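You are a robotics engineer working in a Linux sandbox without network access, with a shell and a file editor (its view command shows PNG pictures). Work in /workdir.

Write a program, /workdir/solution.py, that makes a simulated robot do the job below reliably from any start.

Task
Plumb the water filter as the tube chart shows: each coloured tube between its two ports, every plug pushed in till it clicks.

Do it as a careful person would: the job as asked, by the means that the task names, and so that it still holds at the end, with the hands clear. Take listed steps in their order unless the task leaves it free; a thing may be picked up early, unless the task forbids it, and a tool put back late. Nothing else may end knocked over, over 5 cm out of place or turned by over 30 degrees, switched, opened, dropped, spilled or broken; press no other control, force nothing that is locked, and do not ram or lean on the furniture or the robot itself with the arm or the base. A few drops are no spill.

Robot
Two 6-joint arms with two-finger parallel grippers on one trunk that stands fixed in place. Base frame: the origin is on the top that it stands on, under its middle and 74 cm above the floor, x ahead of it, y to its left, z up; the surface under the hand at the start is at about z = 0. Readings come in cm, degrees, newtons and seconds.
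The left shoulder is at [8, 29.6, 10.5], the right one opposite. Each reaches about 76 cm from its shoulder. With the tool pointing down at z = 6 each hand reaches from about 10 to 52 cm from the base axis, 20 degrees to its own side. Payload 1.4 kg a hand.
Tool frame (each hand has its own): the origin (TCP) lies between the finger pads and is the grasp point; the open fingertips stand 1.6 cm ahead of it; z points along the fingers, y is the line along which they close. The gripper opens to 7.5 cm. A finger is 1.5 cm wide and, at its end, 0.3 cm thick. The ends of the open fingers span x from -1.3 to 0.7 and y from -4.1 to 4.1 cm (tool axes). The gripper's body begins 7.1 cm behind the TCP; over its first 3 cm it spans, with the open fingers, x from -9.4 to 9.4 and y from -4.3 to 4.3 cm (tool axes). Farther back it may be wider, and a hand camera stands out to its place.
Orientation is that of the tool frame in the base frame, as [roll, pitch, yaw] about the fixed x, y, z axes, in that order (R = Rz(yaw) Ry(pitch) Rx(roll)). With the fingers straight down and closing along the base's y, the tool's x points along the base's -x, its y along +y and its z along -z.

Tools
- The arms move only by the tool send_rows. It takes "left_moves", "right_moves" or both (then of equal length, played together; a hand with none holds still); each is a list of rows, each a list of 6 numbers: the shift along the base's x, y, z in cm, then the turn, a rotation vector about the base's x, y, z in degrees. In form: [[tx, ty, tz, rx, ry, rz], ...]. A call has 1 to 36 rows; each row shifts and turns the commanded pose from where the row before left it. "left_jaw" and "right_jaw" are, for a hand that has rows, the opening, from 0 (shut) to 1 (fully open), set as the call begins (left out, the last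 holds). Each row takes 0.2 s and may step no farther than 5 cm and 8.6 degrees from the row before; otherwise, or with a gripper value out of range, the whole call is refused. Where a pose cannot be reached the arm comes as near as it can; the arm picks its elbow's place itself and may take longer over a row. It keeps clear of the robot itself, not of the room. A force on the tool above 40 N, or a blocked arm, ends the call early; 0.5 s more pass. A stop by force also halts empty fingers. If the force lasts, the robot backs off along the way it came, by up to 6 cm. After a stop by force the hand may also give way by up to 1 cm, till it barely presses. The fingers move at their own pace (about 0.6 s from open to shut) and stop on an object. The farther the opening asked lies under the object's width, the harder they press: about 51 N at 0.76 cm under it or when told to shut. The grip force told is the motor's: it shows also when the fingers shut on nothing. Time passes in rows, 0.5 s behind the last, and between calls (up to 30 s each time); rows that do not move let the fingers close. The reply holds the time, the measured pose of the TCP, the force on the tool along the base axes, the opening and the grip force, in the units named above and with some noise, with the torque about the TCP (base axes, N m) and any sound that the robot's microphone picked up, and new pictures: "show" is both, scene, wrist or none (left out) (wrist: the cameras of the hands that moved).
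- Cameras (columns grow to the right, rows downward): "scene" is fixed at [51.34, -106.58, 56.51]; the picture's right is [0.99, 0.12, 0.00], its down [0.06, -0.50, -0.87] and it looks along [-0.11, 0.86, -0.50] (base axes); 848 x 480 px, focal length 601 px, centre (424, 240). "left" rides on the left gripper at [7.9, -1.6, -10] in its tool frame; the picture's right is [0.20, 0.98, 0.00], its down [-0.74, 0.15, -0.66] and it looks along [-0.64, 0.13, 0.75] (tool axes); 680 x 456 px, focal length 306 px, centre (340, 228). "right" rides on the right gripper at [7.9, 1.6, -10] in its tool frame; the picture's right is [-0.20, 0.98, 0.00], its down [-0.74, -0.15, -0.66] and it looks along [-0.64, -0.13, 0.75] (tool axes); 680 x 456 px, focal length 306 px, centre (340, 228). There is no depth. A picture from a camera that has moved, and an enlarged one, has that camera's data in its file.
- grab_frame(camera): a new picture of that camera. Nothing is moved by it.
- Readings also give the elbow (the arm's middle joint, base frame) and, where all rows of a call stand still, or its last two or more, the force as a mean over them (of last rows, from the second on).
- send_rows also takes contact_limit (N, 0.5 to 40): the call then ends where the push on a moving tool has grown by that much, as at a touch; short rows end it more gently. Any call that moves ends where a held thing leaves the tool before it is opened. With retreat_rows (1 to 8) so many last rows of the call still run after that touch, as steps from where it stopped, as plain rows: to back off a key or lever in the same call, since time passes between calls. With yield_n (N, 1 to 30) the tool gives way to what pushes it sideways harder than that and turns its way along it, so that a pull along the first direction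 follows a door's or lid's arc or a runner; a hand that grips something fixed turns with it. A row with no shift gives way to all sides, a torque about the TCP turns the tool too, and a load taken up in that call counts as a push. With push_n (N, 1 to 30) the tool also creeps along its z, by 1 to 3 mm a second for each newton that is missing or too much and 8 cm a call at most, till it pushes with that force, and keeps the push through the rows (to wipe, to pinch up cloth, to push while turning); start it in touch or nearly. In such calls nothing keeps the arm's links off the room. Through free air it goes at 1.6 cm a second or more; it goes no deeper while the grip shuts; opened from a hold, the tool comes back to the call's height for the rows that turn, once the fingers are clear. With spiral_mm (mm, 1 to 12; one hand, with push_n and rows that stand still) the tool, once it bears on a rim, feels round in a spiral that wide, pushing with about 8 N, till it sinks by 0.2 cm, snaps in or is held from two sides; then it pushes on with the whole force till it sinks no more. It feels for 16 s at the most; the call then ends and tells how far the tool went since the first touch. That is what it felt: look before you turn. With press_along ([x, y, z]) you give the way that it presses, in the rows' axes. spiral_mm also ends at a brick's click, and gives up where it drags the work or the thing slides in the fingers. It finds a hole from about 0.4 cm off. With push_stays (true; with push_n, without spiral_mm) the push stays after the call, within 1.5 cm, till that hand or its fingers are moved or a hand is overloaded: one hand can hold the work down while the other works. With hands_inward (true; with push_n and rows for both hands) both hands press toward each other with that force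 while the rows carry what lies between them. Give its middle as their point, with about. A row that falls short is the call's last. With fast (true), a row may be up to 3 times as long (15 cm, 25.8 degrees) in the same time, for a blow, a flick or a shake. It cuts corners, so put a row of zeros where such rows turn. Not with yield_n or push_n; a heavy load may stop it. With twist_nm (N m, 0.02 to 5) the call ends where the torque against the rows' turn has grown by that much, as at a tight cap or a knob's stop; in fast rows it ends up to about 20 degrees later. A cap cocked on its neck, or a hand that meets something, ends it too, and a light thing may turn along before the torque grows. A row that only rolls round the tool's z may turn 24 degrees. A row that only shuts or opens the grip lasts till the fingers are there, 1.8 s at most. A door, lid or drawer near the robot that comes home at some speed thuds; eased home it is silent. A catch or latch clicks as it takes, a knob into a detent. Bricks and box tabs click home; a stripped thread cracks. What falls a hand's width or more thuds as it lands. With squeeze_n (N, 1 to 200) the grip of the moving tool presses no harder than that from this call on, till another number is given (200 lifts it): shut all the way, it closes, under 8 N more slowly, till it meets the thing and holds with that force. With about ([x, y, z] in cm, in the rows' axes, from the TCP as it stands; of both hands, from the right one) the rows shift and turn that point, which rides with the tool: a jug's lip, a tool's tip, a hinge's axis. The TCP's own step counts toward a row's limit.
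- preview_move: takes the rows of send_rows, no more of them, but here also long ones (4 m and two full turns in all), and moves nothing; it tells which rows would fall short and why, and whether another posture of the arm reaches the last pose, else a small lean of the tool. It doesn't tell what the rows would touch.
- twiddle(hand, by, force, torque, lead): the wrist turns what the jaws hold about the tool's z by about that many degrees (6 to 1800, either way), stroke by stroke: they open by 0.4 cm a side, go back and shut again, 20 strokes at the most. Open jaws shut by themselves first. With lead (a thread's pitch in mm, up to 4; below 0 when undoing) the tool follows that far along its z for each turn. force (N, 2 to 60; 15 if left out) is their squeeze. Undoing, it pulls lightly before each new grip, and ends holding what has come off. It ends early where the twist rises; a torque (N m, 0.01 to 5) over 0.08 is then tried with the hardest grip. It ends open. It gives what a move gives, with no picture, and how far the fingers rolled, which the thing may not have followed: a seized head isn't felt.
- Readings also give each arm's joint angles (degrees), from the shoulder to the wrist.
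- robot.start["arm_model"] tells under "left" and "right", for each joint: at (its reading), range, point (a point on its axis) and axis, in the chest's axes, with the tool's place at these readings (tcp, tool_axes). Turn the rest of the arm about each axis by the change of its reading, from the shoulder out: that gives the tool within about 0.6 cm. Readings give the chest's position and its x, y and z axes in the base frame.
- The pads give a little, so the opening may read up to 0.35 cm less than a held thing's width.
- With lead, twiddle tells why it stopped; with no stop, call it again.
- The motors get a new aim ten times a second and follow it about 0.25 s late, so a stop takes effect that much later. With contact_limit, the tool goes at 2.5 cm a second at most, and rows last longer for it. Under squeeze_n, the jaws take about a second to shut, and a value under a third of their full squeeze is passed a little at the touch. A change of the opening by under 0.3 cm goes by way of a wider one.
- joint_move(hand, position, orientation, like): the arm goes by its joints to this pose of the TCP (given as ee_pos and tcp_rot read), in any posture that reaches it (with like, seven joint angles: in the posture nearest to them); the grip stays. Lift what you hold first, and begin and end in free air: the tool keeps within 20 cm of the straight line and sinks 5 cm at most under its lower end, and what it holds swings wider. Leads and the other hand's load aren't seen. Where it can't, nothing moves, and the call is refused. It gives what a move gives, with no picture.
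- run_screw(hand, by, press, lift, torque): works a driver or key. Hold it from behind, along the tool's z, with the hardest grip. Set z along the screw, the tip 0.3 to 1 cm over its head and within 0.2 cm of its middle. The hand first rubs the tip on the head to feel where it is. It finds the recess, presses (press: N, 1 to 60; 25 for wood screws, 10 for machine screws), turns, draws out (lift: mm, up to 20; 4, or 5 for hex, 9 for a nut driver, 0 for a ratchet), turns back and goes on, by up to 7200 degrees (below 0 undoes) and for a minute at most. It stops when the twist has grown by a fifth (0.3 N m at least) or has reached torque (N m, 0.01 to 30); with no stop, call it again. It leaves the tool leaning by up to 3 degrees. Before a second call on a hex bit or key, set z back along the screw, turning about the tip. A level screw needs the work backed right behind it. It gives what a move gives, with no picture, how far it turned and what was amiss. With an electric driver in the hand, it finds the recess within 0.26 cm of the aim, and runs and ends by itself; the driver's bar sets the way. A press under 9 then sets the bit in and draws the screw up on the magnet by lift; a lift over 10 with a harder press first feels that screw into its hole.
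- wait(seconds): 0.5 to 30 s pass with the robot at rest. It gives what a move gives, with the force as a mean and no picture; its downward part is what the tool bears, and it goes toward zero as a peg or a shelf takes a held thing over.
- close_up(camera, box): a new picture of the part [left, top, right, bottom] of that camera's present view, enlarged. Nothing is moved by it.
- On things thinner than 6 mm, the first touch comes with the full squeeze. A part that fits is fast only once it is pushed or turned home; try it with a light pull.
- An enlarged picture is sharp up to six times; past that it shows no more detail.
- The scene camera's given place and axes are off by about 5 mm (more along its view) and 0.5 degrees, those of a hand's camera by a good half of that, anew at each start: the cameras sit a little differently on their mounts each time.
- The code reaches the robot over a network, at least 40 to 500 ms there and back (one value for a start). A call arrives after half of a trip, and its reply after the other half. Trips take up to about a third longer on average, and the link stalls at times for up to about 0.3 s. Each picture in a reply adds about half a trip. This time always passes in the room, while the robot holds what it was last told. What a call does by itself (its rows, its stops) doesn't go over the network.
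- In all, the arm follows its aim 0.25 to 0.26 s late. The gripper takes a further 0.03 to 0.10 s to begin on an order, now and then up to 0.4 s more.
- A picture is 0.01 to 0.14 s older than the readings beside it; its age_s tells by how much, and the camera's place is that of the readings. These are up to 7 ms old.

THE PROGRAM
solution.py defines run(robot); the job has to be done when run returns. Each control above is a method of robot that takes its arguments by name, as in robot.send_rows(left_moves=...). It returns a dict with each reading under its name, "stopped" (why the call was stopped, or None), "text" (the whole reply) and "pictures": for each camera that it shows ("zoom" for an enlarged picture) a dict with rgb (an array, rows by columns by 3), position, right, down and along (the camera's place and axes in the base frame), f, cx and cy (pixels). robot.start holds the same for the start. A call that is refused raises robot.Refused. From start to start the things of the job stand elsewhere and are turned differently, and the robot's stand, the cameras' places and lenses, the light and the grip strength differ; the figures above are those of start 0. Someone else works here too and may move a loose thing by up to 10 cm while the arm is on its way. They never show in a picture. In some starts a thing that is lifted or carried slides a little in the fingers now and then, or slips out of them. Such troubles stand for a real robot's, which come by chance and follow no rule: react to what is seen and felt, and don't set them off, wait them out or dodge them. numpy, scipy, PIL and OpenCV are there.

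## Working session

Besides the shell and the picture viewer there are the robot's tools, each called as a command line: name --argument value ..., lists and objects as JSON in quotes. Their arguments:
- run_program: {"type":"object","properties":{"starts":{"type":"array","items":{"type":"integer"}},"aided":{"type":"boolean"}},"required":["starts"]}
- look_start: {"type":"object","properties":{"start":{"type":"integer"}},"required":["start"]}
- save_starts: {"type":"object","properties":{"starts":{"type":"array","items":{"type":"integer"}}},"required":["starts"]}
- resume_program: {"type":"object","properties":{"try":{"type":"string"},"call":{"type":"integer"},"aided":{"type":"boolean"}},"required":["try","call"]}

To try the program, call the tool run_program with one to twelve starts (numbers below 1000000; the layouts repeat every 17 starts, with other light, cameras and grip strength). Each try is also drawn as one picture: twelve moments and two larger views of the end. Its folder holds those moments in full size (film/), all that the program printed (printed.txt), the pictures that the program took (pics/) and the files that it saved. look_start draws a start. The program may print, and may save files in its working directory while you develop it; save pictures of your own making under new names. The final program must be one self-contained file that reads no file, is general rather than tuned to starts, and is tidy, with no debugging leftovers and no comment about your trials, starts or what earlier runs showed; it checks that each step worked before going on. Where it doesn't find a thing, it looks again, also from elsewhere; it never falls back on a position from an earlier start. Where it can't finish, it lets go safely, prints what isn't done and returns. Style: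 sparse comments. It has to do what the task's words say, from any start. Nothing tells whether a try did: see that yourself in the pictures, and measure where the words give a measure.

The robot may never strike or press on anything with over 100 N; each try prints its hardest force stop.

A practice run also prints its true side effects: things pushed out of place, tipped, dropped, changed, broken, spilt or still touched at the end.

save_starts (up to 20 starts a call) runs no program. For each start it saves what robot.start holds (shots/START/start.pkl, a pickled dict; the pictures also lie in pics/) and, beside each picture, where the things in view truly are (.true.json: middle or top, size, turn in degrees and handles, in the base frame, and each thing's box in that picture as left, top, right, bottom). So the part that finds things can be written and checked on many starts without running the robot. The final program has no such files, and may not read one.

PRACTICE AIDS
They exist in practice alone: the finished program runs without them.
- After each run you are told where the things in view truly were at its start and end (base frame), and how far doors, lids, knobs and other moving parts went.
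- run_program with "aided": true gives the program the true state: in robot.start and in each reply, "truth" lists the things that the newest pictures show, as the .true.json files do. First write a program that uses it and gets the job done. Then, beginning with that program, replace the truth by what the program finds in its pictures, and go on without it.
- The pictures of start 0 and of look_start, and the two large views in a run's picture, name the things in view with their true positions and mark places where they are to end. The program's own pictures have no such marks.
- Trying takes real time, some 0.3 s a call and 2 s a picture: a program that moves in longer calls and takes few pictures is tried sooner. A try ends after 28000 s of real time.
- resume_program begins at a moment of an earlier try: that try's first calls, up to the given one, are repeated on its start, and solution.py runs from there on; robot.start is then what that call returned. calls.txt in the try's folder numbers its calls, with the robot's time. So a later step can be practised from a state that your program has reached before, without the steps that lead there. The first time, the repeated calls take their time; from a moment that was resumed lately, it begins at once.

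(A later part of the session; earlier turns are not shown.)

```bash
cd /workdir; cat parts/p4_arm.py parts/p6_plan.py
```

```text
class Setback(Exception):
    """A step didn't work out."""


class Arm:
    """Moves the right arm by true poses and takes its pictures."""

    def __init__(self, robot):
        self.robot, self.state = robot, robot.start
        self.cal = Calibration('right', inverse(reading_pose(self.state, 'right'))
                               @ camera_pose(self.state['pictures']['right']))
        self.room = Room(self.cal, PARKED)
        self.clicks, self.aim = 0, None

    def posture(self, hand='right'):
        return joints(hand, reading_pose(self.state, hand))

    @property
    def tool(self):
        return self.cal.tool(self.posture())

    @property
    def gap(self):
        return self.state['right_grip_width']

    @property
    def force(self):
        return self.state.get('right_mean force', self.state['right_wrist_force'])

    def send(self, poses, hand='right', start=None, rest=2, gap=None, **options):
        """Goes through these poses, given as they would be read; tells whether it was stopped."""
        poses = [reading_pose(self.state, hand) if start is None else start, *poses]
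        rows = []
        for a, b in zip(poses, poses[1:]):
            step = np.r_[b[:3, 3] - a[:3, 3], turn_vector(b[:3, :3] @ a[:3, :3].T)]
            parts = 1 + int(max(norm(step[:3]) / 4.9, norm(step[3:]) / 8.5))
            rows += [(step / parts).tolist()] * parts
        rows += [[0.0] * 6] * rest
        if gap is not None:
            options[hand + '_jaw'] = gap / JAW
        for k in range(0, len(rows), 36):
            self.state = self.robot.send_rows(**{hand + '_moves': rows[k:k + 36]}, **options)
            self.clicks += any(line.startswith('heard') and 'snap' in line for line in self.state['text'].splitlines())
            if self.state['stopped'] or 'out of reach' in self.state['text']:
                break
        return bool(self.state['stopped'])

    def follow(self, postures, hand='right', **options):
        poses = []
        for a, b in zip(postures, postures[1:]):
            T = forward(hand, np.linspace(a, b, 21))
            length = 20 * max(norm(np.diff(T[:, :3, 3], axis=0)).max() / 4.6,
                              norm(turn_vector(T[1:, :3, :3] @ np.swapaxes(T[:-1, :3, :3], 1, 2))).max() / 8.0)
            n = int(length) + 4
            speed = np.minimum(np.minimum(np.arange(1, n + 1), np.arange(n, 0, -1)), 3)
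            poses.append(forward(hand, a + (np.cumsum(speed) / speed.sum())[:, None] * (b - a)))
        return self.send(np.concatenate(poses), hand, **options)

    def travel(self, goal, gap=None, load=None):
        """Goes to a posture on a free way."""
        width = self.gap if gap is None else max(gap, self.gap)
        for _ in range(2):
            way = self.room.route(self.posture(), goal, width, load)
            if way is None:
                raise Setback('no free way')
            if self.follow(way, gap=gap):
                raise Setback('the arm was stopped on its way')
            if norm(apply(self.tool, MARKS) - apply(self.cal.tool(goal), MARKS)).max() < 4:
                return
        raise Setback('the arm fell short')

    def slide(self, *goals, step=1.5, **options):
        """Goes straight through true poses."""
        lines = [pose_line(a, b, step)[1:] for a, b in zip((self.tool, *goals), goals)]
        q = self.cal.reading(np.concatenate(lines))
        if joint_room(q).min() < -4:
            raise Setback('a pose is out of reach')
        if self.send(forward('right', q), **options):
            raise Setback('the hand was stopped')

    def settle(self, goal, point=(0, 0, 0), tries=4):
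        """Works off what the soft joints leave over at a point of the tool."""
        for _ in range(tries):
            if norm((apply(self.tool, point) - apply(goal, point)) * [1, 1, 0.5]) < 0.1 or self.force[2] > 6:
                break
            self.slide(goal)

    def press(self, point, *stages):
        """Goes through stages (pose, downward push, rows), bearing with a point of the tool on a firm thing.

        The force comes from the joints' springs. Each call goes on from the aim of the one before;
        a first stage of no rows sets that aim.
        """
        aims = [self.aim]
        for T, force, rows in stages:
            aim = sprung(self.cal.reading(T), point, np.array([0, 0, force, 0, 0, 0]))
            aims = aims + list(np.linspace(aims[-1], aim, rows + 1)[1:]) if rows else [aim]
        self.aim, aims = aims[-1], forward('right', np.array(aims))
        if self.send(aims[1:], start=aims[0]):
            raise Setback('the hand was stopped at a port')
        if 'out of reach' in self.state['text']:
            self.aim = sprung(self.posture(), np.zeros(3), np.r_[self.force, 100 * np.array(self.state['right_torque'])])

    def sink(self):
        """Lowers the hand straight down as far as it has room."""
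        poses = shifted(self.tool, -np.arange(1, self.tool[2, 3])[:, None] * UP)
        q = self.cal.reading(poses)
        free = np.cumprod((self.room.clearance(q, self.gap) > 0.3) & (joint_room(q) > 0)).sum()
        if free:
            self.send(forward('right', q[1:free:2]), contact_limit=8)

    def back_off(self):
        """Takes a short step to where the hand has room."""
        here = self.tool
        steps = np.array([back * here[:3, k] + up * UP for k in (0, 2) for back in (0, -3, -6) for up in (0, 3, 6)]
                         + [back * unit(here[:3, 2] * [1, 1, 0]) + up * UP for back in (-4, -8) for up in (1, 4)])
        q = self.cal.reading(shifted(here, np.linspace(0.25, 1, 4)[:, None] * steps[:, None]))
        room = self.room.clearance(q.reshape(-1, 6), self.gap).reshape(-1, 4)
        rating = np.minimum(room[:, -1], 2) + np.minimum(room, 0).mean(1) - 0.05 * norm(steps)
        best = np.where(joint_room(q).min(1) > -2, rating, -99).argmax()
        if best:
            self.send(forward('right', q[best]))

    def grip(self, gap, **options):
        self.send([], rest=3, gap=gap, **options)
        return self.gap

    def view(self, picture):
        q = joints('right', camera_pose(picture) @ inverse(self.cal.given_mount))
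        view = View(picture, self.cal.tool(q) @ self.cal.mount, q, self.gap)
        hide_fingers(view, self.cal.tool(q))
        return view

    def look(self):
        return self.view(self.robot.grab_frame(camera='right')['pictures']['right'])

    def close_up(self, point, half):
        """An enlarged picture of what lies within `half` of a point."""
        lens = self.robot.start['pictures']['right']
        view = View(lens, self.tool @ self.cal.mount)
        rows = np.clip(half * view.f / norm(point - view.camera[:3, 3]), view.size[1] / 12, view.size[1] / 2)
        reach = rows * view.size / view.size[1]
        middle = np.clip(view.project(point), reach, view.size - reach)
        box = [int(round(k)) for k in np.r_[middle - reach, middle + reach]]
        return self.view(self.robot.close_up(camera='right', box=box)['pictures']['zoom'])


def pose_line(a, b, step):
    shift, twist = b[:3, 3] - a[:3, 3], turn_vector(b[:3, :3] @ a[:3, :3].T)
    t = np.linspace(0, 1, 2 + int(max(norm(shift), norm(twist) / 3) / step))[:, None]
    return pose(turn(t * twist) @ a[:3, :3], a[:3, 3] + t * shift)


def hide_fingers(view, tool):
    half = view.gap / 2
    edge = [(0.55, 1.6, 0.25), (-0.3, 1.6, 0.25), (-1.3, 0.5, 0.45), (0.75, 0, 0.55)]
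    root = [(0.75, -1.5, 1.1), (-2.3, -1.5, 1.1)]
    base = [(0.75, -5, 2.7), (0.75, -6.2, 2.8), (-9.2, -4.8, 2.7), (-9.2, -6.2, 2.8)]
    for side in (-1, 1):
        for outline in (edge + root, root + base):
            view.hide(apply(tool, [(x, side * (half + t * k), z) for x, z, t in outline for k in (0, 1)]), view.f / 200)
    wide = max(4.5, half + 2.9)
    view.hide(apply(tool, np.stack(grid([0.9, -9.2], [-wide, wide], [-6.0, -9.5]), 1)), view.f / 100)


SLANT, PLUMB = np.float64(-41), np.float64(90)
OPEN, AJAR, NARROW, LIFT = 3.4, 3.0, 2.6, 12.0
FIRST, SECOND = (3.5, 3.9), (1.5, 3.0)  # how far over and behind its port a first and a second plug arrive
STEM = PLUG_TIP - PLUG_FRONT
FINGERTIPS = np.array([(x, y, 1.6) for x in (0.55, -0.3) for y in (-0.85, 0.85)])
BEARINGS = np.arange(0, 360, 10.)


def usual_grip(theta):
    """A plug's middle and axis in the tool's axes; one that can be pushed in is held by its rear."""
    t = np.radians(theta)
    axis, pad = np.stack([np.sin(t), 0 * t, np.cos(t)], -1), np.array([0.05, 0, 1.0])
    return pad + ((abs(theta) < 55) * (1.3 - axis @ pad))[..., None] * axis, axis


def slant_of(grip):
    return np.degrees(np.arctan2(grip[1][..., 0], grip[1][..., 2]))


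def grip_of(tool, middle, axis):
    """How the fingers hold a plug that they have closed on."""
    return apply(inverse(tool), middle) * [1, 0, 1], unit(axis @ tool[:3, :3] * [1, 0, 1])


def holding(grip, middle, axis, closing):
    """Tool poses that bring a held plug to a place, with the fingers closing along a direction."""
    R = tool_axes(axis, closing, slant_of(grip))
    return pose(R, middle - (R @ grip[0][..., None])[..., 0])


def spun(axis, theta, spin):
    """The line of closing that is level, with the fingers pointing down, when spin is 0."""
    across = unit(np.cross(axis, UP) + [1e-6, 0, 0]) * np.sign(theta)[..., None]
    spin = np.radians(spin)[..., None]
    return np.cos(spin) * across + np.sin(spin) * np.cross(axis, across)


def grasps(middle, axis, theta, spin=0.0):
    T = holding(usual_grip(theta), middle, axis, spun(axis, theta, spin))
    return shifted(T, np.maximum(0.1 - apply(T, FINGERTIPS)[..., 2].min(-1), 0)[..., None] * UP)


def drawn_back(T, axis, back, up):
    """The tool moved away from a plug, across its axis."""
    return shifted(T, np.asarray(back)[..., None] * np.cross(axis, T[..., :3, 1]) + np.asarray(up)[..., None] * UP)


def u_line(middle, axis, side, length):
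    """Points along a tube in its rest shape, from one plug's tip round to the other's."""
    back = np.array([-PLUG_TIP, 2, length / 2, length - 2, length, length - 2, length / 2, 2, -PLUG_TIP])
    across = U_WIDTH * np.array([0, 0, 0, 0, 0.5, 1, 1, 1, 1])
    return middle[..., None, :] - back[:, None] * axis[..., None, :] + across[:, None] * side[..., None, :]


def hanging_line(middle, axis, side, length):
    """The like for a tube that is held by one plug; its far half hangs from the bend, down to the table."""
    bend = middle + length * unit(-axis - 0.27 * norm(axis[..., :2])[..., None] * UP)
    leg = unit(0.9 * axis - UP)
    line = np.stack([middle + PLUG_TIP * axis, middle - 2 * axis, (middle - length * axis + 2 * bend + 3 * middle) / 6, bend,
                     *(bend + 4.2 * side + k * leg for k in (2, length / 2, length, length + 4.5))], -2)
    return np.maximum(line, [-999, -999, PLUG_RADIUS])


def densify(line, parts=3):
    steps = np.arange((line.shape[-2] - 1) * parts + 1) / parts
    return np.maximum(1 - abs(steps[:, None] - np.arange(line.shape[-2])), 0) @ line


def plug_rod(middle, axis):
    return rods([middle + 0.9 * axis, middle - 0.8 * axis], PLUG_RADIUS)


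def arch_rods(a, b, axis, length):
    """The space in and under a tube from an upright plug at a to a plug at b, whose end makes the last two rods."""
    span = (b - a) * [1, 1, 0]
    rise = np.sqrt(max(length ** 2 - 0.2 * norm(span) ** 2, 16))
    level = np.array([[0.4], [0.6], [0.82], [1]])
    lean = -axis * [1, 1, 0] * 0.25 / max(norm(axis[:2]), 0.25)
    middle = (a + b) / 2 + rise * (level * UP + level ** 1.3 * lean)
    half = np.array([[0.44], [0.36], [0.22], [0.02]]) * span + np.array([[0.3], [0.6], [1.1], [0.4]]) * unit(span)
    return np.concatenate([rods([a, *(middle - half), *(middle + half)[::-1]], 0.7),
                           np.c_[middle - half, middle + half, np.full(4, 0.3)][:3],
                           rods([middle[0] + half[0], b], 0.5), plug_rod(b, axis)])


def ease(room, poses, gap, ignore=(), enough=36, bonus=0.0, spare=4):
    """How comfortable each sequence of tool poses is: about 1 at best, below -5 if it is not possible.

    The most promising ones are tried till enough are found.
    """
    q = room.cal.reading(poses)
    limber = np.minimum(joint_room(q).min(-1) - spare, 12) / 20
    for T in room.mishaps:
        bonus = bonus - 0.5 * (norm(apply(poses[:, 0], MARKS) - apply(T, MARKS)).max(1) < 3.5)
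    order = np.argsort(-limber - bonus)
    order, rated = order[limber[order] > 0][:300], np.full(len(q), -9.0)
    for part in np.array_split(order, 1 + len(order) // 20):
        firm, soft = room.clearances(q[part].reshape(-1, 6), gap, ignore).reshape(q[part].shape[:2] + (2,)).min(1).T
        rated[part] = np.where(firm < -0.25, -9, limber[part] + 1.5 * np.minimum(firm, 0.2) + 0.3 * np.minimum(soft, 0.6)
                               + 0.4 * np.minimum(soft + 0.6, 0))
        if (rated > 0).sum() >= enough:
            break
    return rated + bonus


def port_ease(room, port, grip, colour, hover, spare=4):
    """The ease of pushing a held plug into a port and leaving it, for each bearing."""
    seated = holding(grip, port + PLUG_FRONT * UP, -UP, room.across(BEARINGS))
    poses = [seated, *(drawn_back(seated, -UP, *step) for step in ((0, hover[0] + STEM), (hover[1], hover[0] + STEM), (4, 1)))]
    aims = sprung(np.nan_to_num(room.cal.reading(seated)), grip[0] + PLUG_TIP * grip[1], np.array([0, 0, 23, 0, 0, 0]))
    strain = np.minimum(own_room(aims, *body_spheres('right', aims, forward('right', aims), 1.3)[:2]) - 1.5, joint_room(aims) / 3)
    return ease(room, np.stack(poses, 1), 2.2, (colour,), bonus=0.25 * np.clip(strain, -4, 0), spare=spare)


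def withdrawal(T, axis, back, early, late, parts):
    """Poses by which the hand draws back from a standing plug, rising at once or toward the end."""
    return np.stack([drawn_back(T, axis, back * part, early * (1 - np.exp(-back * part / 1.4)) + late * part ** 2)
                     for part in parts], -3)


def way_out(room, T, axis, gap):
    """The best such way that ends clear of the tubes."""
    back, early, late = grid([4., 5.5, 7, 9], [0., 1, 2, 3.2], [0.5, 2, 4])
    poses = withdrawal(T, axis, back, early, late, (0.1, 0.2, 0.35, 0.5, 0.7, 1))
    q = room.cal.reading(poses)
    free = room.clearances(q.reshape(-1, 6), gap).reshape(q.shape[:2] + (2,))
    rated = (5 * np.minimum(free[..., 0], 0.5).mean(1) + 3 * np.minimum(free[..., 0].min(1), 0)
             + 0.5 * np.minimum(free[..., 1], 0).mean(1) + np.minimum(free[:, -1].min(1), 1.2)
             - 0.05 * np.hypot(back, early + late) + 0.5 * np.minimum(joint_room(q).min(1) - 3, 0))
    return poses[rated.argmax()]


def lift_of(plug):
    return max(PORT_TOP + PLUG_TIP + SECOND[0] - plug[0][2], 0.8) * UP


def setting_down(plug, goal):
    """The move that bears a plug's tip on that of a goal, and turns its axis most of the way."""
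    R = turn_onto(plug[1], unit(0.4 * plug[1] + 0.6 * goal[1]))
    return pose(R, goal[0] + PLUG_TIP * goal[1] - 0.45 * UP - R @ (plug[0] + PLUG_TIP * plug[1]))


def second_grasp(room, colour, seat, plug, length, ends, move=np.eye(4)):
    """The best way to take a hanging plug to a port, whose ease is given for each slant, or else through a move.

    Gives its rating, the slant and spin of the grasp, and the bearing at the port.
    """
    room = copy.copy(room)
    room.tubes = {**room.tubes, colour: np.r_[arch_rods(seat, *plug[:2], length)[:-2], plug_rod(seat, -UP)]}
    theta, spin = grid(list(ends), BEARINGS)
    T = grasps(plug[0], plug[1], theta, spin)
    twist = angle(T[:, None, :3, 1] * [1, 1, 0], room.across(BEARINGS))
    then = np.array([ends[t] for t in theta]) - (twist / 90) ** 2
    way = withdrawal(T, plug[1], 5., np.clip(7.8 - plug[0][2], 0, 3), 1., (0, 0.2, 0.45, 1))
    low = plug[0][2] < LOW
    # At a steep slant the hand's camera bears on the tube's bend, and a plug with nothing under it gives way
    risk = np.maximum(theta + 37, 0) / 25 * (1 + (T[:, :3, 1] @ (seat - plug[0]) > -1)) * (1 + 2 * low)
    rated = ease(room, np.concatenate([way, np.stack([shifted(T, lift_of(plug)), move @ T], 1)], 1), AJAR, enough=40,
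                 bonus=then.max(1) - abs(theta + 40) / 100 - risk - 0.3 * low)
    k = rated.argmax()
    return rated[k], theta[k], spin[k], BEARINGS[then[k].argmax()]


def end_ease(room, port, colour):
    return {theta: port_ease(room, port, usual_grip(theta), colour, SECOND) for theta in np.arange(-45, -14, 5.)}


def perch(room, seat, away):
    """The nearest place where the free plug beside a seated one stands firm, pointing into a cartridge.

    Gives its middle, and the shift of its tip from where that would hang.
    """
    crests = apply(room.cal.board, np.stack(grid(np.arange(-5.25, 5.3, 0.25), CARTRIDGES, [0]), 1))
    shifts = 0.85 * (crests - seat - 3.58 * away) * [1, 1, 0]
    middles = (seat + 4.1 * away + 0.76 * shifts) * [1, 1, 0] + ON_CREST * UP
    k = (norm(shifts) + 9 * (norm((middles - seat)[:, :2]) < 3.9)).argmin()
    return middles[k], shifts[k]


def rest_place(room, seat, away, length):
    """Where that plug is to rest, and the shift that lands it there; no shift if it is left to hang."""
    middle, shift = perch(room, seat, away)
    if norm(shift) < min(2 * sag(length) - 1.4, 2.8):
        return middle, shift
    x, y, z = apply(inverse(room.cal.board), seat + BESIDE * away)
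    off = y - CARTRIDGES[abs(CARTRIDGES - y).argmin()]
    return apply(room.cal.board, [x, y + np.sign(off) * max(3 - abs(off), 0) * (abs(x) < 6.8), z - sag(length)]), None


def detour_rating(room, colour, seat, away, length, ends):
    """The rating for standing a low plug on a cartridge, and taking it from there."""
    middle, shift = perch(room, seat, away)
    if norm(shift) > 4.4:
        return -3
    return max(second_grasp(room, colour, seat, (middle, leaning(seat, away, middle)), length, ends)[0] - 1.2, -3)


def first_ports(room, colour, ports, length):
    """For either side (along the tool's y) that the other plug may be on: a rating, a port and a bearing."""
    places, grip = apply(room.cal.board, PORT_XYZ[ports]), usual_grip(SLANT)
    ends, best = [end_ease(room, place, colour) for place in places], {}
    for k in (0, 1):
        seat, first = places[k] + PLUG_FRONT * UP, port_ease(room, places[k], grip, colour, FIRST)
        for side in (1, -1):
            aways = side * room.across(BEARINGS)
            rests = [rest_place(room, seat, away, length) for away in aways]
            crowd = room.tube_distance(densify(u_line(seat, -UP, aways, length)), (colour,)).min(1)
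            rated = (first + 0.3 * np.minimum(crowd - 2, 0) - (angle(aways, places[1 - k] - places[k]) / 80) ** 2
                     - [0 if shift is None else 0.08 * shift @ shift for _, shift in rests])
            promise = rated + [0.35 * rest[2] for rest, _ in rests]
            for j in [j for j in np.argsort(-promise)[:3] if rated[j] > max(best.get(side, (0,))[0] - 2.2, -2)]:
                rest, shift = rests[j]
                then = second_grasp(room, colour, seat, (rest, leaning(seat, aways[j], rest)), length, ends[1 - k])[0]
                if shift is not None:
                    landing = holding(grip, seat + shift + (STEM + 0.6) * UP, -UP, side * aways[j])
                    then += max(min(ease(room, landing[None, None], 1.3, (colour,), spare=2)[0], 0), -3)
                elif then < 1.2:
                    then = max(then, detour_rating(room, colour, seat, aways[j], length, ends[1 - k]))
                best[side] = max(best.get(side, (-9,)), (rated[j] + then, ports[k], BEARINGS[j]))
    return best


def plumbing_order(room, tubes):
    """The hand works best from the side where no tube stands yet, so it goes outward from the best first tube."""
    tubes = sorted(tubes, key=lambda tube: -PORT_XYZ[tube.ports, 1].sum())

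    def rating(tube, done):
        then = copy.copy(room)
        then.plugged = {port for other in done for port in other.ports}
        then.tubes = {other.colour: arch_rods(*apply(room.cal.board, PORT_XYZ[other.ports] + PLUG_FRONT * UP), -UP, other.length)
                      for other in done}
        return max(first_ports(then, tube.colour, tube.ports, tube.length).values(), default=(-9,))[0]

    rightward = np.array([rating(tube, tubes[:k]) for k, tube in enumerate(tubes)])
    leftward = np.array([rating(tube, tubes[k + 1:]) for k, tube in enumerate(tubes)])
    others = np.cumsum(leftward) - leftward + rightward.sum() - np.cumsum(rightward)
    first = max(np.argsort(-others - np.maximum(leftward, rightward))[:3], key=lambda k: others[k] + rating(tubes[k], []))
    return tubes[first:] + tubes[:first][::-1]


def pick_ways(T, lift):
    return np.stack([T, shifted(T, 5 * UP), shifted(T, lift * UP)], -3)


def finger_room(plug, closing, others, gap):
    """The opening and the sideways shift that keep the fingers off other plugs."""
    sides = np.full(2, gap / 2)
    for other in others:
        offset = other[0] - plug[0]
        if abs(offset @ plug[1]) < 2.6:
            k = int(offset @ closing > 0)
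            sides[k] = np.clip(abs(offset @ closing) / 2 - 0.15, 0.85, sides[k])
    return sides.sum(), (sides[1] - sides[0]) / 2 * closing


def places_to_lay(room, colour, length, side, start, theta):
    """Free places (midway between the plugs), directions, tool poses and ratings for a tube to be picked at a slant."""
    x, y, yaw = grid(np.arange(-20, 75, 2.5), np.arange(-90, 35, 2.5), np.arange(0, 360, 10.))
    centre = np.stack([x, y, np.full_like(x, PLUG_RADIUS)], 1)
    keep = np.maximum(room.overhang(centre), room.overhang(centre - length * heading(yaw)) - 3) < 0
    keep[keep] = np.repeat(room.firm_distance(centre[::36], False) > 4, 36)[keep]
    centre, yaw = centre[keep], yaw[keep]
    for swing in (10, -10):
        middle = centre - side * U_WIDTH / 2 * heading(yaw + 90)
        q = in_parts(room.cal.reading, pick_ways(grasps(middle, heading(yaw + swing), theta), 9), 1000)
        keep = (joint_room(q).min(1) > 6) & ((theta == SLANT) | (abs(q[:, 0, 5]) < 70))
        centre, yaw, middle = centre[keep], yaw[keep], middle[keep]
    line = densify(u_line(middle, heading(yaw), side * heading(yaw + 90), length), 2)
    firm = in_parts(lambda part: room.firm_distance(part, False).min(1), line)
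    soft = in_parts(lambda part: room.tube_distance(part, (colour,)).min(1), line)
    rated = 0.3 * (np.minimum(np.minimum(firm, soft + 0.5), 3.5) - 3.5)
    rated -= (norm(centre - start) + norm(centre - room.cal.board[:3, 3])) / 150
    picks = np.concatenate([pick_ways(grasps(middle, heading(yaw + swing), theta), 9)[:, ::2] for swing in (10, -10)], 1)
    return [values[firm > 1.5] for values in (centre, yaw, picks, rated - (theta != SLANT))]


def lay_way(room, colour, grip, places):
    """The rating and the tool pose for laying down a tube; its other plug is on the grip's side grip[2]."""
    centre, yaw, picks, rated = (np.repeat(values, 3, 0) for values in places)
    theta, axis = slant_of(grip), heading(yaw)
    closing = spun(axis, theta, np.tile([0., -20, 20], len(places[0])))
    dip = np.radians(max(-SLANT - abs(theta), 0) if theta < 0 else max(60 - theta, 0))
    T = holding(grip, centre - grip[2] * U_WIDTH / 2 * spun(axis, theta, 0.0) + (0.15 + PLUG_TIP * np.sin(dip)) * UP,
                np.cos(dip) * axis - np.sin(dip) * UP, closing)
    T = shifted(T, np.maximum(0.25 - apply(T, FINGERTIPS)[..., 2].min(-1), 0)[:, None] * UP)
    ways, rated = pick_ways(T, LIFT), rated - 0.8 * abs(closing[:, 2])
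    keep = joint_room(room.cal.reading(ways)).min(1) > 4
    if not keep.any():
        return -9, None
    rated = ease(room, np.concatenate([ways[keep], picks[keep]], 1), 2.6, (colour,), 12, rated[keep])
    return rated.max(), T[keep][rated.argmax()]


def lies_flat(plug):
    return abs(plug[1][2]) < 0.2 and plug[0][2] < 1.5


def pick_options(room, colour, plugs):
    """Ways to take a plug of a free tube: rating, side of the other plug, plug, slant, spin, skew, other plugs.

    A lying plug may be taken at a skew; the closing fingers then turn it.
    """
    options = []
    for plug in plugs:
        others = [other for other in plugs if other is not plug] or [(room.tubes[colour][:, :3].mean(0),)]
        for low, high in ((60, 95), (100, 115), (120, 135), (-130, -100), (-95, -75), (-70, -15), (SLANT, SLANT)):
            theta, spin, skew = grid(np.arange(low, high + 1, 5.), np.arange(-180, 180, 7.5), np.arange(-40, 41, 10.))
            keep = (skew == 0) | (abs(spin) < 25) & (abs(theta) > 70) & lies_flat(plug)
            theta, spin, skew = theta[keep], spin[keep], skew[keep]
            T = grasps(plug[0], turn(skew[:, None] * UP) @ plug[1], theta, spin)
            askew = abs(T[:, 2, 1]) + np.maximum(T[:, 2, 2] + 0.3, 0)
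            bonus = -3 * askew - abs(skew) / 60 - abs(abs(theta) - 90) / 150 + 0.1 * min(plug[2] - 0.6, 0)
            rated = ease(room, pick_ways(T, 9)[askew < 0.7], NARROW, (colour,), 5, bonus[askew < 0.7])
            if rated.size and rated.max() > -5:
                k = np.flatnonzero(askew < 0.7)[rated.argmax()]
                side = np.sign(T[k, :3, 1] @ (others[0][0] - plug[0]))
                options.append((rated.max(), side, plug, theta[k], spin[k], skew[k], others))
    return sorted(options, key=lambda option: -option[0])


def turning_pick(room, colour, options, places):
    """The best of these ways to take a tube that lets it be laid at one of the places; or None."""
    best, choice = -5, None
    for option in options:
        if option[0] + 0.5 > best:
            rating = option[0] + lay_way(room, colour, (*usual_grip(option[3]), option[1]), places)[0]
            best, choice = (rating, option) if rating > best else (best, choice)
    return choice


def vantage(room, now, gap, points, slopes, distances, apart=(), ignore=(), wide=False):
    """A posture near `now` from which the hand's camera sees these points, and not as the eyes `apart` do.

    With wide, they may lie toward a side of the picture.
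    """
    bearing, slope, distance = grid(np.arange(0, 360, 15.), slopes, distances)
    toward = -(np.sin(np.radians(slope))[:, None] * heading(bearing) + np.cos(np.radians(slope))[:, None] * UP)
    eyes = points.mean(0) - distance[:, None] * toward
    sight = points[:, None, None] + np.arange(1.5, 18)[:, None] * unit(eyes - points[:, None])[:, :, None]
    cost = 200 * ramp(room.distance(sight, ignore).min(2), 0.6, 0).mean(0) + 3 * (distance - min(distances))
    for eye in apart:
        cost += 8 * np.maximum(55 - angle(toward, points.mean(0) - eye), 0)
    k, roll, aside = grid(np.arange(len(eyes)), np.arange(0, 360, 20.), [0, -0.5, 0.5] if wide else [0])
    R = turn(toward[k] * roll[:, None]) @ turn_onto(unit([0, -0.36, 1] + aside[:, None] * [1, 0.1, 0]), toward[k])
    q = in_parts(room.cal.reading, pose(R, eyes[k]) @ inverse(room.cal.mount), 2000)
    order = np.flatnonzero(joint_room(q) > 6)
    order = order[np.argsort((cost[k] + norm((q - now) * [1.5, 1, 1, 1, 1, 0.7]))[order])][:1500]
    for part in np.array_split(order, 1 + len(order) // 30):
        good = room.clearance(q[part], gap) > 2
        if good.any():
            return q[part[good.argmax()]]
    raise Setback('there is no place to look from')
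```

```bash
cd /workdir; cat parts/p3_room.py; cat dev/sg.sh; cat dev/wrap.py
```

```text
def finger_spheres(gap):
    """Spheres (x, y, z, radius, margin) that fill the two fingers, in the tool's axes."""
    spots = [(0.15, 1.25, 0.35), (0.35, 0.4, 0.4), (-0.8, 0.45, 0.4), (0.25, -0.7, 0.5), (-1.3, -0.7, 0.5)]
    spots += [(x, -2.0, 0.7) for x in (0.05, -1.1, -2.1)] + [(x, -3.7, 1.0) for x in (-0.2, -1.8, -3.4)]
    spots += [(x, -5.8, 1.3) for x in (-0.5, -2.5, -4.4, -6.2, -8.0)]
    return np.array([(x, side * (gap / 2 + r - 0.1), z, r, 0.4 * r - 0.14) for x, z, r in spots for side in (-1, 1)])


HAND = np.array([(x, y, -8.4, 1.6, 0.4) for x in (-0.6, -3.1, -5.5, -7.9) for y in (-3, -1, 1, 3)]
                + [(-8.8, y, -7.7, 0.7, 0.4) for y in np.linspace(-3.8, 3.8, 7)]
                + [(-8.6, y, -5.3, 0.7, 0.4) for y in np.linspace(-3, 3, 6)]
                + [(-4.4, 0, z, 3.2, 0.5) for z in (-11, -13.8, -16.6)]
                + [(x, 0.8, -12, 0.7, 0.2) for x in (0.5, 2, 3.5, 5, 6.5)] + [(8.6, 1.6, -11, 1.7, 0.2)])
MARKS = np.array([(0, 0, 1), (8.6, 1.6, -11), (-9, 0, -6)])  # the fingertips, the camera and the heel


def body_spheres(hand, q, tool, gap):
    """Centres, radii and margins of spheres that fill the hand and the arm."""
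    (shoulder, elbow, root, wrist, centre, outward), _ = links(hand, q)
    fixed = np.concatenate([finger_spheres(gap), HAND])
    arm = [centre - 6.4 * outward, centre - 3.2 * outward, (wrist + centre) / 2 - 4 * outward, elbow, root]
    arm += [wrist + k * (root - wrist) for k in (0, 0.2, 0.4, 0.6, 0.8)]
    arm += [elbow + k * (shoulder - elbow) for k in (0.2, 0.4)]
    return (np.concatenate([apply(tool, fixed[:, :3]), np.stack(arm, -2)], -2),
            np.r_[fixed[:, 3], [3.3] * len(arm)], np.r_[fixed[:, 4], [0.8] * len(arm)])


def own_room(q, centres, radii):
    """How far the right hand keeps from its own upper arm and foot, and the wrist from the first joint's axis."""
    shoulder, elbow, _, _, wrist, _ = links('right', q)[0]
    hand, upper = centres[:, :-9], (elbow - shoulder)[:, None]
    t = np.clip(((hand - shoulder[:, None]) * upper).sum(-1) / UPPER ** 2, 0, 1)
    room = np.minimum(norm(hand - shoulder[:, None] - t[..., None] * upper) - 3.5,
                      np.maximum(norm(hand[..., :2] - SHOULDER['right'][:2]) - 5.5, hand[..., 2] - 14)) - radii[:-9]
    return np.minimum(room.min(1), ((wrist - shoulder) * heading(q[:, 0])).sum(1) - 2)


def rod_distance(points, parts):
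    """Each point's distance from the nearest rod."""
    points, parts = np.asarray(points, np.float32), np.asarray(parts, np.float32)
    a, d = parts[:, :3], parts[:, 3:6] - parts[:, :3]
    length = np.maximum((d * d).sum(1), 1e-6)
    along = points @ d.T - (a * d).sum(1)
    t = np.clip(along / length, 0, 1)
    square = (points * points).sum(1)[:, None] - 2 * points @ a.T + (a * a).sum(1) + t * (t * length - 2 * along)
    return (np.sqrt(np.maximum(square, 0)) - parts[:, 6]).min(1)


def cylinder_distance(radial, axial):
    return np.hypot(np.maximum(radial, 0), np.maximum(axial, 0)) + np.minimum(np.maximum(radial, axial), 0)


def rods(line, radius):
    """A polyline as rows of (start, end, radius)."""
    line = np.asarray(line, float)
    return np.c_[line[:-1], line[1:], np.broadcast_to(radius, len(line) - 1)]


class Room:
    """What the right arm has to keep clear of."""

    def __init__(self, cal, parked):
        self.cal, self.chart = cal, None
        centres, radii, _ = body_spheres('left', parked, forward('left', parked), 0)
        keep = radii > 1.5
        self.robot = np.concatenate([
            np.c_[centres, centres, radii + 1][keep][12:], rods([(0, 0, 0), (0, 0, 4)], 9),
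            rods([(0, 0, 8), (-18, 0, 70)], 6.5), rods([(6, 30, 0), (6, 30, 22)], 6),
            *[rods([(x, y - 8.5, -1), (x, y + 8.5, -1)], 2.6) for x in (4, 7.5) for y in (-30, 30)]])
        self.tubes, self.plugged, self.table = {}, set(), None
        self.mishaps = []  # poses of the tool at which something went wrong

    def across(self, bearing):
        """Directions that are given from the filter's x."""
        return heading(bearing + azimuth(self.cal.board[:3, 0]))

    def filter_rods(self):
        board = self.cal.board
        parts = [rods(apply(board, [(x, y, 0), (x, y, PORT_TOP - 1.1)]), 1.15) for x, y in PORTS.values()]
        parts += [rods(apply(board, [(-4.9, y, CARTRIDGE_HEIGHT), (4.9, y, CARTRIDGE_HEIGHT)]), 2.4) for y in CARTRIDGES]
        parts += [rods(apply(board, PORT_XYZ[k] + [[0, 0, 0], [0, 0, 2.2]]), 0.85) for k in self.plugged]
        return np.concatenate(parts)

    def span_table(self):
        """Takes the table to reach at least as far as the things that stand and lie on it."""
        corners = [apply(self.cal.board, np.stack(grid([-12.5, 12.5], [-20.5, 20.5], [0]), 1)),
                   apply(self.chart, np.stack(grid([0, 10], [-CHART_HALF, CHART_HALF], [0]), 1)),
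                   [(2, -40, 0), (2, 40, 0), (-4, 0, 0)], *[v[:, :3] for v in self.tubes.values()]]
        self.table = ConvexHull(np.concatenate(corners)[:, :2]).equations

    def overhang(self, points):
        return (points[..., :2] @ self.table[:, :2].T + self.table[:, 2]).max(-1)

    def firm_distance(self, points, table=True):
        """How far each point is from the nearest firm thing."""
        flat = points.reshape(-1, 3)
        local = apply(inverse(self.cal.board), flat)
        x, y, z = local.T
        ports = np.hypot(x[:, None] - PORT_XYZ[:, 0], y[:, None] - PORT_XYZ[:, 1])
        crest = np.hypot(abs(y[:, None] - CARTRIDGES).min(1), z - CARTRIDGE_HEIGHT)
        out = np.min([rod_distance(flat, self.robot), (abs(local) - BOARD_HALF).max(1), z + 99 * (not table),
                      cylinder_distance(crest - CARTRIDGE_RADIUS, abs(x) - CARTRIDGE_HALF),
                      cylinder_distance(ports.min(1) - PORT_RADIUS, z - PORT_TOP),
                      cylinder_distance(ports[:, list(self.plugged)].min(1, initial=99) - PLUG_RADIUS, z - PORT_TOP - 3)], 0)
        if self.chart is not None:
            x, y, z = apply(inverse(self.chart), flat).T
            lean = np.radians(CHART_LEAN)
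            face = z * np.sin(lean) - x * np.cos(lean)
            top = z - CHART_HEIGHT * np.cos(lean)
            out = np.minimum(out, np.maximum(np.maximum(face, top), abs(y) - CHART_HALF) - 0.5)
            out = np.minimum(out, 14 - x)
        return out.reshape(points.shape[:-1])

    def tube_distance(self, points, ignore=()):
        parts = [v for name, v in self.tubes.items() if name not in ignore]
        if not parts:
            return np.full(points.shape[:-1], 99.0)
        return rod_distance(points.reshape(-1, 3), np.concatenate(parts)).reshape(points.shape[:-1])

    def distance(self, points, ignore=()):
        """How far each point is from all that stands or lies on the table."""
        return np.minimum(self.firm_distance(points, False), self.tube_distance(points, ignore))

    def clearances(self, q, gap, ignore=(), load=None):
        """The least room, beyond the margins, to firm things and to tubes in each of the postures q."""
        q = np.atleast_2d(q)
        out = np.full((len(q), 2), -9.0)
        valid = np.isfinite(q).all(1)
        for part in np.array_split(np.flatnonzero(valid), 1 + valid.sum() // 20) if valid.any() else ():
            tool = self.cal.tool(q[part])
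            centres, radii, margins = body_spheres('right', q[part], tool, gap)
            out[part, 0] = np.minimum((self.firm_distance(centres) - radii - margins).min(1), own_room(q[part], centres, radii))
            out[part, 1] = (self.tube_distance(centres, ignore) - radii - margins).min(1)
            if load is not None:
                out[part, 1] = np.minimum(out[part, 1], self.distance(load(tool), ignore).min(1) - 1)
        return out

    def clearance(self, q, gap, ignore=(), load=None):
        return self.clearances(q, gap, ignore, load).min(1)

    def waypoints(self, ends, count):
        """Postures over the two ends of a way, and others scattered between and above them."""
        up, back = grid([5., 11, 18], [0., 7])
        tools = self.cal.tool(ends)[:, None]
        raised = self.cal.reading(shifted(tools, up[:, None] * UP - back[:, None] * tools[..., :3, 2] * [1, 1, 0]))
        rng = np.random.default_rng(count)
        mix = np.clip(rng.choice([0, 0.5, 1], (count, 1)) + rng.normal(0, 0.25, (count, 6)), 0, 1)
        scatter = rng.normal([0, -14, -8, 0, 0, 0], [12, 15, 15, 15, 15, 15], (count, 6)) * rng.uniform(0.6, 0.8 + count / 200, (count, 1))
        nodes = np.clip(np.r_[raised.reshape(-1, 6), ends[0] + mix * (ends[1] - ends[0]) + scatter], Q_LOW + 5, Q_HIGH - 5)
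        return nodes[np.isfinite(nodes).all(1)]

    def route(self, start, goal, gap, load=None):
        """Postures from start to goal, joined by free straight lines in the joints; or None."""
        ends = np.array([start, goal])
        least, places = self.clearance(ends, gap, (), load) - 0.3, apply(self.cal.tool(ends), MARKS)

        def free(q):
            away = norm(apply(self.cal.tool(q), MARKS)[:, None] - places).max(2)
            return self.clearance(q, gap, (), load) >= np.minimum(margin, (least + 0.1 * margin * np.maximum(away - 3, 0)).min(1))

        def joined(a, b):
            q = joint_line(a, b, 2.5)
            return all(free(q[k::4]).all() for k in (2, 0, 1, 3) if k < len(q))

        for margin, count in ((2.0, 140), (1.6, 300), (0.8, 360)):
            if joined(start, goal):
                return ends
            nodes = self.waypoints(ends, count)
            way = shortest_way(np.r_[ends, nodes[free(nodes)]], joined)
            if way is not None:
                return way
        return None


def shortest_way(nodes, joined):
    """From the first posture to the second by way of the others; only the steps that are wanted get tested."""
    cost, tried = norm((nodes[:, None] - nodes) * [1.3, 1.5, 1.5, 1, 1, 1]) + 12, set()
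    for _ in range(400):
        length, before = dijkstra(cost, indices=1, return_predecessors=True)
        if np.isinf(length[0]):
            break
        way = [0]
        while way[-1] != 1:
            way.append(before[way[-1]])
        for a, b in zip(way, way[1:]):
            if (a, b) not in tried and not joined(nodes[a], nodes[b]):
                cost[a, b] = cost[b, a] = 0
                break
            tried.add((a, b))
        else:
            return nodes[way]
    return None


def joint_line(a, b, step):
    return np.linspace(a, b, 2 + int(abs(b - a).max() / step))


#!/bin/bash
# sg.sh RUN from to : very condensed log
awk -v a=${2:-0} -v b=${3:-9999} '$1>=a && $1<=b' /workdir/runs/$1*/log.txt | grep -E '== step| x |raised_plugs|hanging_plug|other_plug|> land|held_plug|confirm|second_grasp|> seat|> stand|> raise|> take |grip \(0|!|sight_hole' | grep -vE "x (take_hanging|raise_plug|push_home|find_raised)" | uniq | sed -E 's/np.int64//g; s/np.float64//g; s/\[ +/[/g; s/ +/ /g; s/ = None//; s/from \(\[.*\]\) \[/| [/; s/the force on the tool changed.*\[\]/limit/; s/\[[0-9.]+s\]//; s/ cpu.*//; s/ y-?[0-9]+ t/t/g; s/^ ?([0-9]+) [0-9]+ /\1 /; s/> raise_plug.*/> raise_plug/; s/\(\(\[[^)]*\)\)\)$//' | cut -c1-${W:-170}
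# ---- development wrapper ----
import pickle, time, os, json, traceback, functools
np.set_printoptions(precision=2, suppress=True, linewidth=220)
LOG = open('log.txt', 'w', buffering=1)
class Rec:
    def __init__(s, rb, n=0): s.rb, s.start, s.n, s.Refused, s.t, s.truth, s.keep = rb, rb.start, n, rb.Refused, 0, None, []
    def __getattr__(s, name):
        def f(**k):
            s.n += 1; r = getattr(s.rb, name)(**k); s.t = r.get('time', s.t); s.truth = r.get('truth', s.truth) if r.get('pictures') else s.truth
            extra = [l[:150] for l in r.get('text', '').split('\n') if not l.startswith(('left_', 'right_', 'chest', 'time', 'right joints', 'left joints', 'stops so far', 'stopped in'))]
            if name == 'send_rows':
                rows = k.get('right_moves', k.get('left_moves'))
                s.keep.append((s.n, k, {a: b for a, b in r.items() if a not in ('pictures', 'truth')}))
                if extra or r['stopped']: say('   !', (r['stopped'] or '')[:110], extra, 'F', r['right_wrist_force'], 'at', r['right_ee_pos'])
            return r
        return f
R = None; DEPTH = [0]; DATA = []
T0 = time.time(); LIMIT = dict(setbacks=12, time=2100)
class Abort(Exception): pass
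def say(*a): print('%4d %4.0f' % (R.n, R.t), ' ' * DEPTH[0], *a, file=LOG)
def short(v):
    if isinstance(v, Tube): return v.colour
    if isinstance(v, (View, Room)): return '.'
    if isinstance(v, np.ndarray): return str(v[:3, 3] if v.shape == (4, 4) else v) if v.size <= 16 else 'arr%s' % (v.shape,)
    if isinstance(v, (list, tuple)): return '(' + ' '.join(short(k) for k in v[:6]) + ')'
    if isinstance(v, dict): return '{' + ' '.join('%s:%s' % (a, short(b)) for a, b in list(v.items())[:2]) + '}'
    if isinstance(v, (float, np.floating)): return '%.2f' % v
    return str(v)[:20]
def spy(owner, name, args=True, after=None):
    f = getattr(owner, name) if isinstance(owner, type) else owner[name]
    @functools.wraps(f)
    def g(*a, **k):
        t = time.process_time()
        if args == 'pre': say('>', name, short(a[1:]))
        DEPTH[0] += 1
        try: r = f(*a, **k)
        except Setback as e: DEPTH[0] -= 1; say('x', name, e); raise
        DEPTH[0] -= 1
        t = time.process_time() - t
        if args != 'pre' or r is not None or after: say('<', name, short(a[1:]) if args is True else '', '=', short(r) if name != 'pick_options' else '', after(a, r) if after else '', '[%.1fs]' % t if t > .5 else '')
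        return r
    setattr(owner, name, g) if isinstance(owner, type) else owner.__setitem__(name, g)
def true_plugs(colour):
    T = R.truth
    if T is None: return ''
    T = T['things'] if isinstance(T, dict) else T
    return ' '.join('%s y%.0f t%s' % (t['centre'], t['yaw'], t.get('tilt')) for t in T if t['name'] == colour + ' tube plug')
def keep_view(a, r):
    v = copy.copy(r); v.rgb = v.hidden = None; DATA.append(('view', R.n, v, JOB.cal.tool(r.q), r.hidden.any(), R.truth)); r.n = R.n
    return ''
def note(kind):
    def f(a, r):
        shots = a[0] if isinstance(a[0], list) else [(a[0], None)]
        DATA.append((kind, R.n, [(getattr(v, 'n', None), v.camera) for v, _ in shots], CUR[0], [k for k in a[1:] if not isinstance(k, Room)], r, R.truth)); return true_plugs(CUR[0])
    return f
CUR = ['-']; SETBACKS = [0]; HOLE = [None]
def install():
    cv2.setNumThreads(1)
    G = globals()
    for n in ('find_free', 'find_raised', 'find_hanging', 'land', 'take', 'take_hanging', 'lay_down', 'seat', 'stand', 'raise_plug', 'let_go', 'inspect', 'lift'): spy(Job, n, 'pre')
    spy(Job, 'push_home', False, lambda a, r: np.mean(a[0].offsets, 0)); spy(Job, 'other_plug')
    def where(j):
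        d = apply(j.arm.tool, j.tip()) - HOLE[0]; y = j.arm.tool[:3, 1]
        return 'f %.2f s %.2f F %s T %s w %s' % (d @ np.cross(UP, y), d @ y, j.arm.state.get('right_mean force'), j.arm.state['right_torque'], j.arm.gap)
    dp = Job.depth
    def depth(s):
        r = dp(s)
        if r > -0.55: say('< depth = %.2f' % r, where(s))
        return r
    Job.depth = depth
    def hole(a, r): HOLE[0] = r; return 'off %s' % (r - a[0].port(a[2]))
    spy(Job, 'sight_hole', True, hole); spy(Job, 'follow_filter', False, lambda a, r: a[0].cal.values[19:])
    spy(Arm, 'settle', False, lambda a, r: 'err %s rot %s' % (apply(a[0].tool, a[2] if len(a) > 2 else [0, 0, 0]) - apply(a[1], a[2] if len(a) > 2 else [0, 0, 0]), turn_vector(a[0].tool[:3, :3] @ a[1][:3, :3].T)))
    spy(Arm, 'grip'); spy(Arm, 'travel', True, lambda a, r: 'err %s' % (a[0].posture() - a[1]))
    f = Arm.view
    def view(s, p): r = f(s, p); keep_view(None, r); return r
    Arm.view = view
    sg = G['second_grasp']
    def second(*a):
        r = sg(*a)
        if len(a[3]) == 3 or len(a) > 6: say('second_grasp', short(r))
        return r
    G['second_grasp'] = second
    for n in ('lying_plugs', 'raised_plugs', 'hanging_plug'): spy(G, n, False, note(n))
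    spy(G, 'held_plug', False, lambda a, r: 'from %s th %.1f -> %.1f ' % (a[2][0], slant_of(a[2]), slant_of(r[0])) + note('held_plug')(a, r))
    spy(G, 'pick_options', False, lambda a, r: [(round(float(o[0]), 2), int(o[1]), int(o[3]), int(o[4]), int(o[5])) for o in r[:5]]); spy(G, 'lay_way', False) if 0 else None
    for n in ('first_ports', 'read_chart', 'plumbing_order'): spy(G, n, False)
    spy(G, 'calibrate', False, lambda a, r: a[0].values)
    ff = G['fit_plug']
    def fp(*a, **k):
        r = ff(*a, **k)
        if len(a) == 5: say('confirm', short(r), 'from', short(a[1:3]), true_plugs(CUR[0])); note('confirm')(a, r)
        return r
    G['fit_plug'] = fp
    lg = Job.let_go
    def let_go(s, tube): SETBACKS[0] += 1; return lg(s, tube)
    Job.let_go = let_go
    st = Job.step
    def step(s, tube):
        CUR[0] = tube.colour; say('== step', tube.colour, tube.seated, 'cpu %.0f real %.0f' % (time.process_time(), time.time() - T0))
        if SETBACKS[0] >= LIMIT['setbacks'] or R.t > LIMIT['time']: raise Abort
        rb, state = s.arm.robot, s.arm.state; s.arm.robot = None
        pickle.dump(_plain(s, rb), open('state_%d.pkl' % R.n, 'wb')); s.arm.robot = rb
        st(s, tube)
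    Job.step = step
def _plain(j, rb):
    return dict(white=j.white, offsets=j.offsets, tubes=[vars(t) for t in j.tubes], cal=vars(j.cal), room={k: v for k, v in vars(j.room).items() if k not in ('cal', 'robot')}, start={k: v for k, v in rb.start.items()})
_run = run; _Job = Job.__init__; JOB = None
def run(robot):
    global R
    resume = json.load(open('/workdir/dev/resume.json')).get(os.getcwd().split('start')[-1].split('_')[0]) if os.path.exists('/workdir/dev/resume.json') else None
    R = Rec(robot, resume['call'] if resume else 0); install()
    def init(s, rb):
        global JOB
        JOB = s
        if not resume:
            _Job(s, rb); me = json.load(open('/workdir/dev/plan.json')).get(os.getcwd().split('start')[-1], {})
            if me.get('order'):
                sv = s.survey
                def survey(): sv(); s.tubes = [t for c in me['order'] for t in s.tubes if t.colour == c]
                s.survey = survey
            if me.get('exec'): s.plumb = lambda: exec(open('/workdir/dev/' + me['exec']).read(), dict(globals(), job=s))
            return
        S = pickle.load(open('/workdir/runs/%s/state_%d.pkl' % (resume['try'], resume['call']), 'rb')); now = rb.start; rb.start = S['start']; _Job(s, rb)
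        s.arm.state = now if 'right_ee_pos' in now else rb.wait(seconds=.5)
        s.white = S['white']; s.offsets = S.get('offsets', s.offsets); vars(s.cal).update(S['cal']); vars(s.room).update(S['room']); s.room.plugged = {p for t in S['tubes'] for p in t['seated']}
        for d in S['tubes']: t = Tube(d['colour'], d['ports']); vars(t).update(d); t.plan = None; s.tubes.append(t)
        s.survey = lambda: None
        if resume.get('exec'): s.plumb = lambda: exec(open('/workdir/dev/' + resume['exec']).read(), dict(globals(), job=s))
        if resume.get('only'): s.plumb = lambda: [s.step(t) for t in s.tubes if t.colour in resume['only'] for _ in range(resume.get('steps', 6)) if len(t.seated) < 2]
    Job.__init__ = init
    try: _run(R)
    except Abort: print('aborted')
    except Exception: traceback.print_exc(file=LOG); print(traceback.format_exc()[-600:])
    finally:
        for d in DATA:
            if d[0] == 'view': d[2].__class__ = type('V', (), {}); 
        pickle.dump(dict(data=[(d[0], d[1], vars(d[2]), *d[3:]) if d[0] == 'view' else d for d in DATA], rows=R.keep, white=JOB.white, values=JOB.cal.values), open('data.pkl', 'wb'))
        import resource; print('time %.0f calls %d cpu %.0f real %.0f mem %d' % (R.t, R.n, time.process_time(), time.time() - T0, resource.getrusage(0).ru_maxrss / 1000))
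```

```bash
cd /workdir; ls runs/031_start51 | head; grep -n "tube:" runs/031_start51/log.txt | head -40; tail -30 runs/031_start51/printed.txt
```

```text
calls.txt
data.pkl
film
film.png
log.txt
pics
printed.txt
solution.py
state_106.pkl
state_132.pkl
green tube: no free way
green tube: no free way
green tube: no free way
green tube: no free way
green tube: no free way
green tube: no free way
orange tube: no free way
orange tube: no free way
orange tube: no free way
orange tube: no free way
green tube: no free way
green tube: no free way
aborted
time 1954 calls 665 cpu 732 real 4170 mem 231
```

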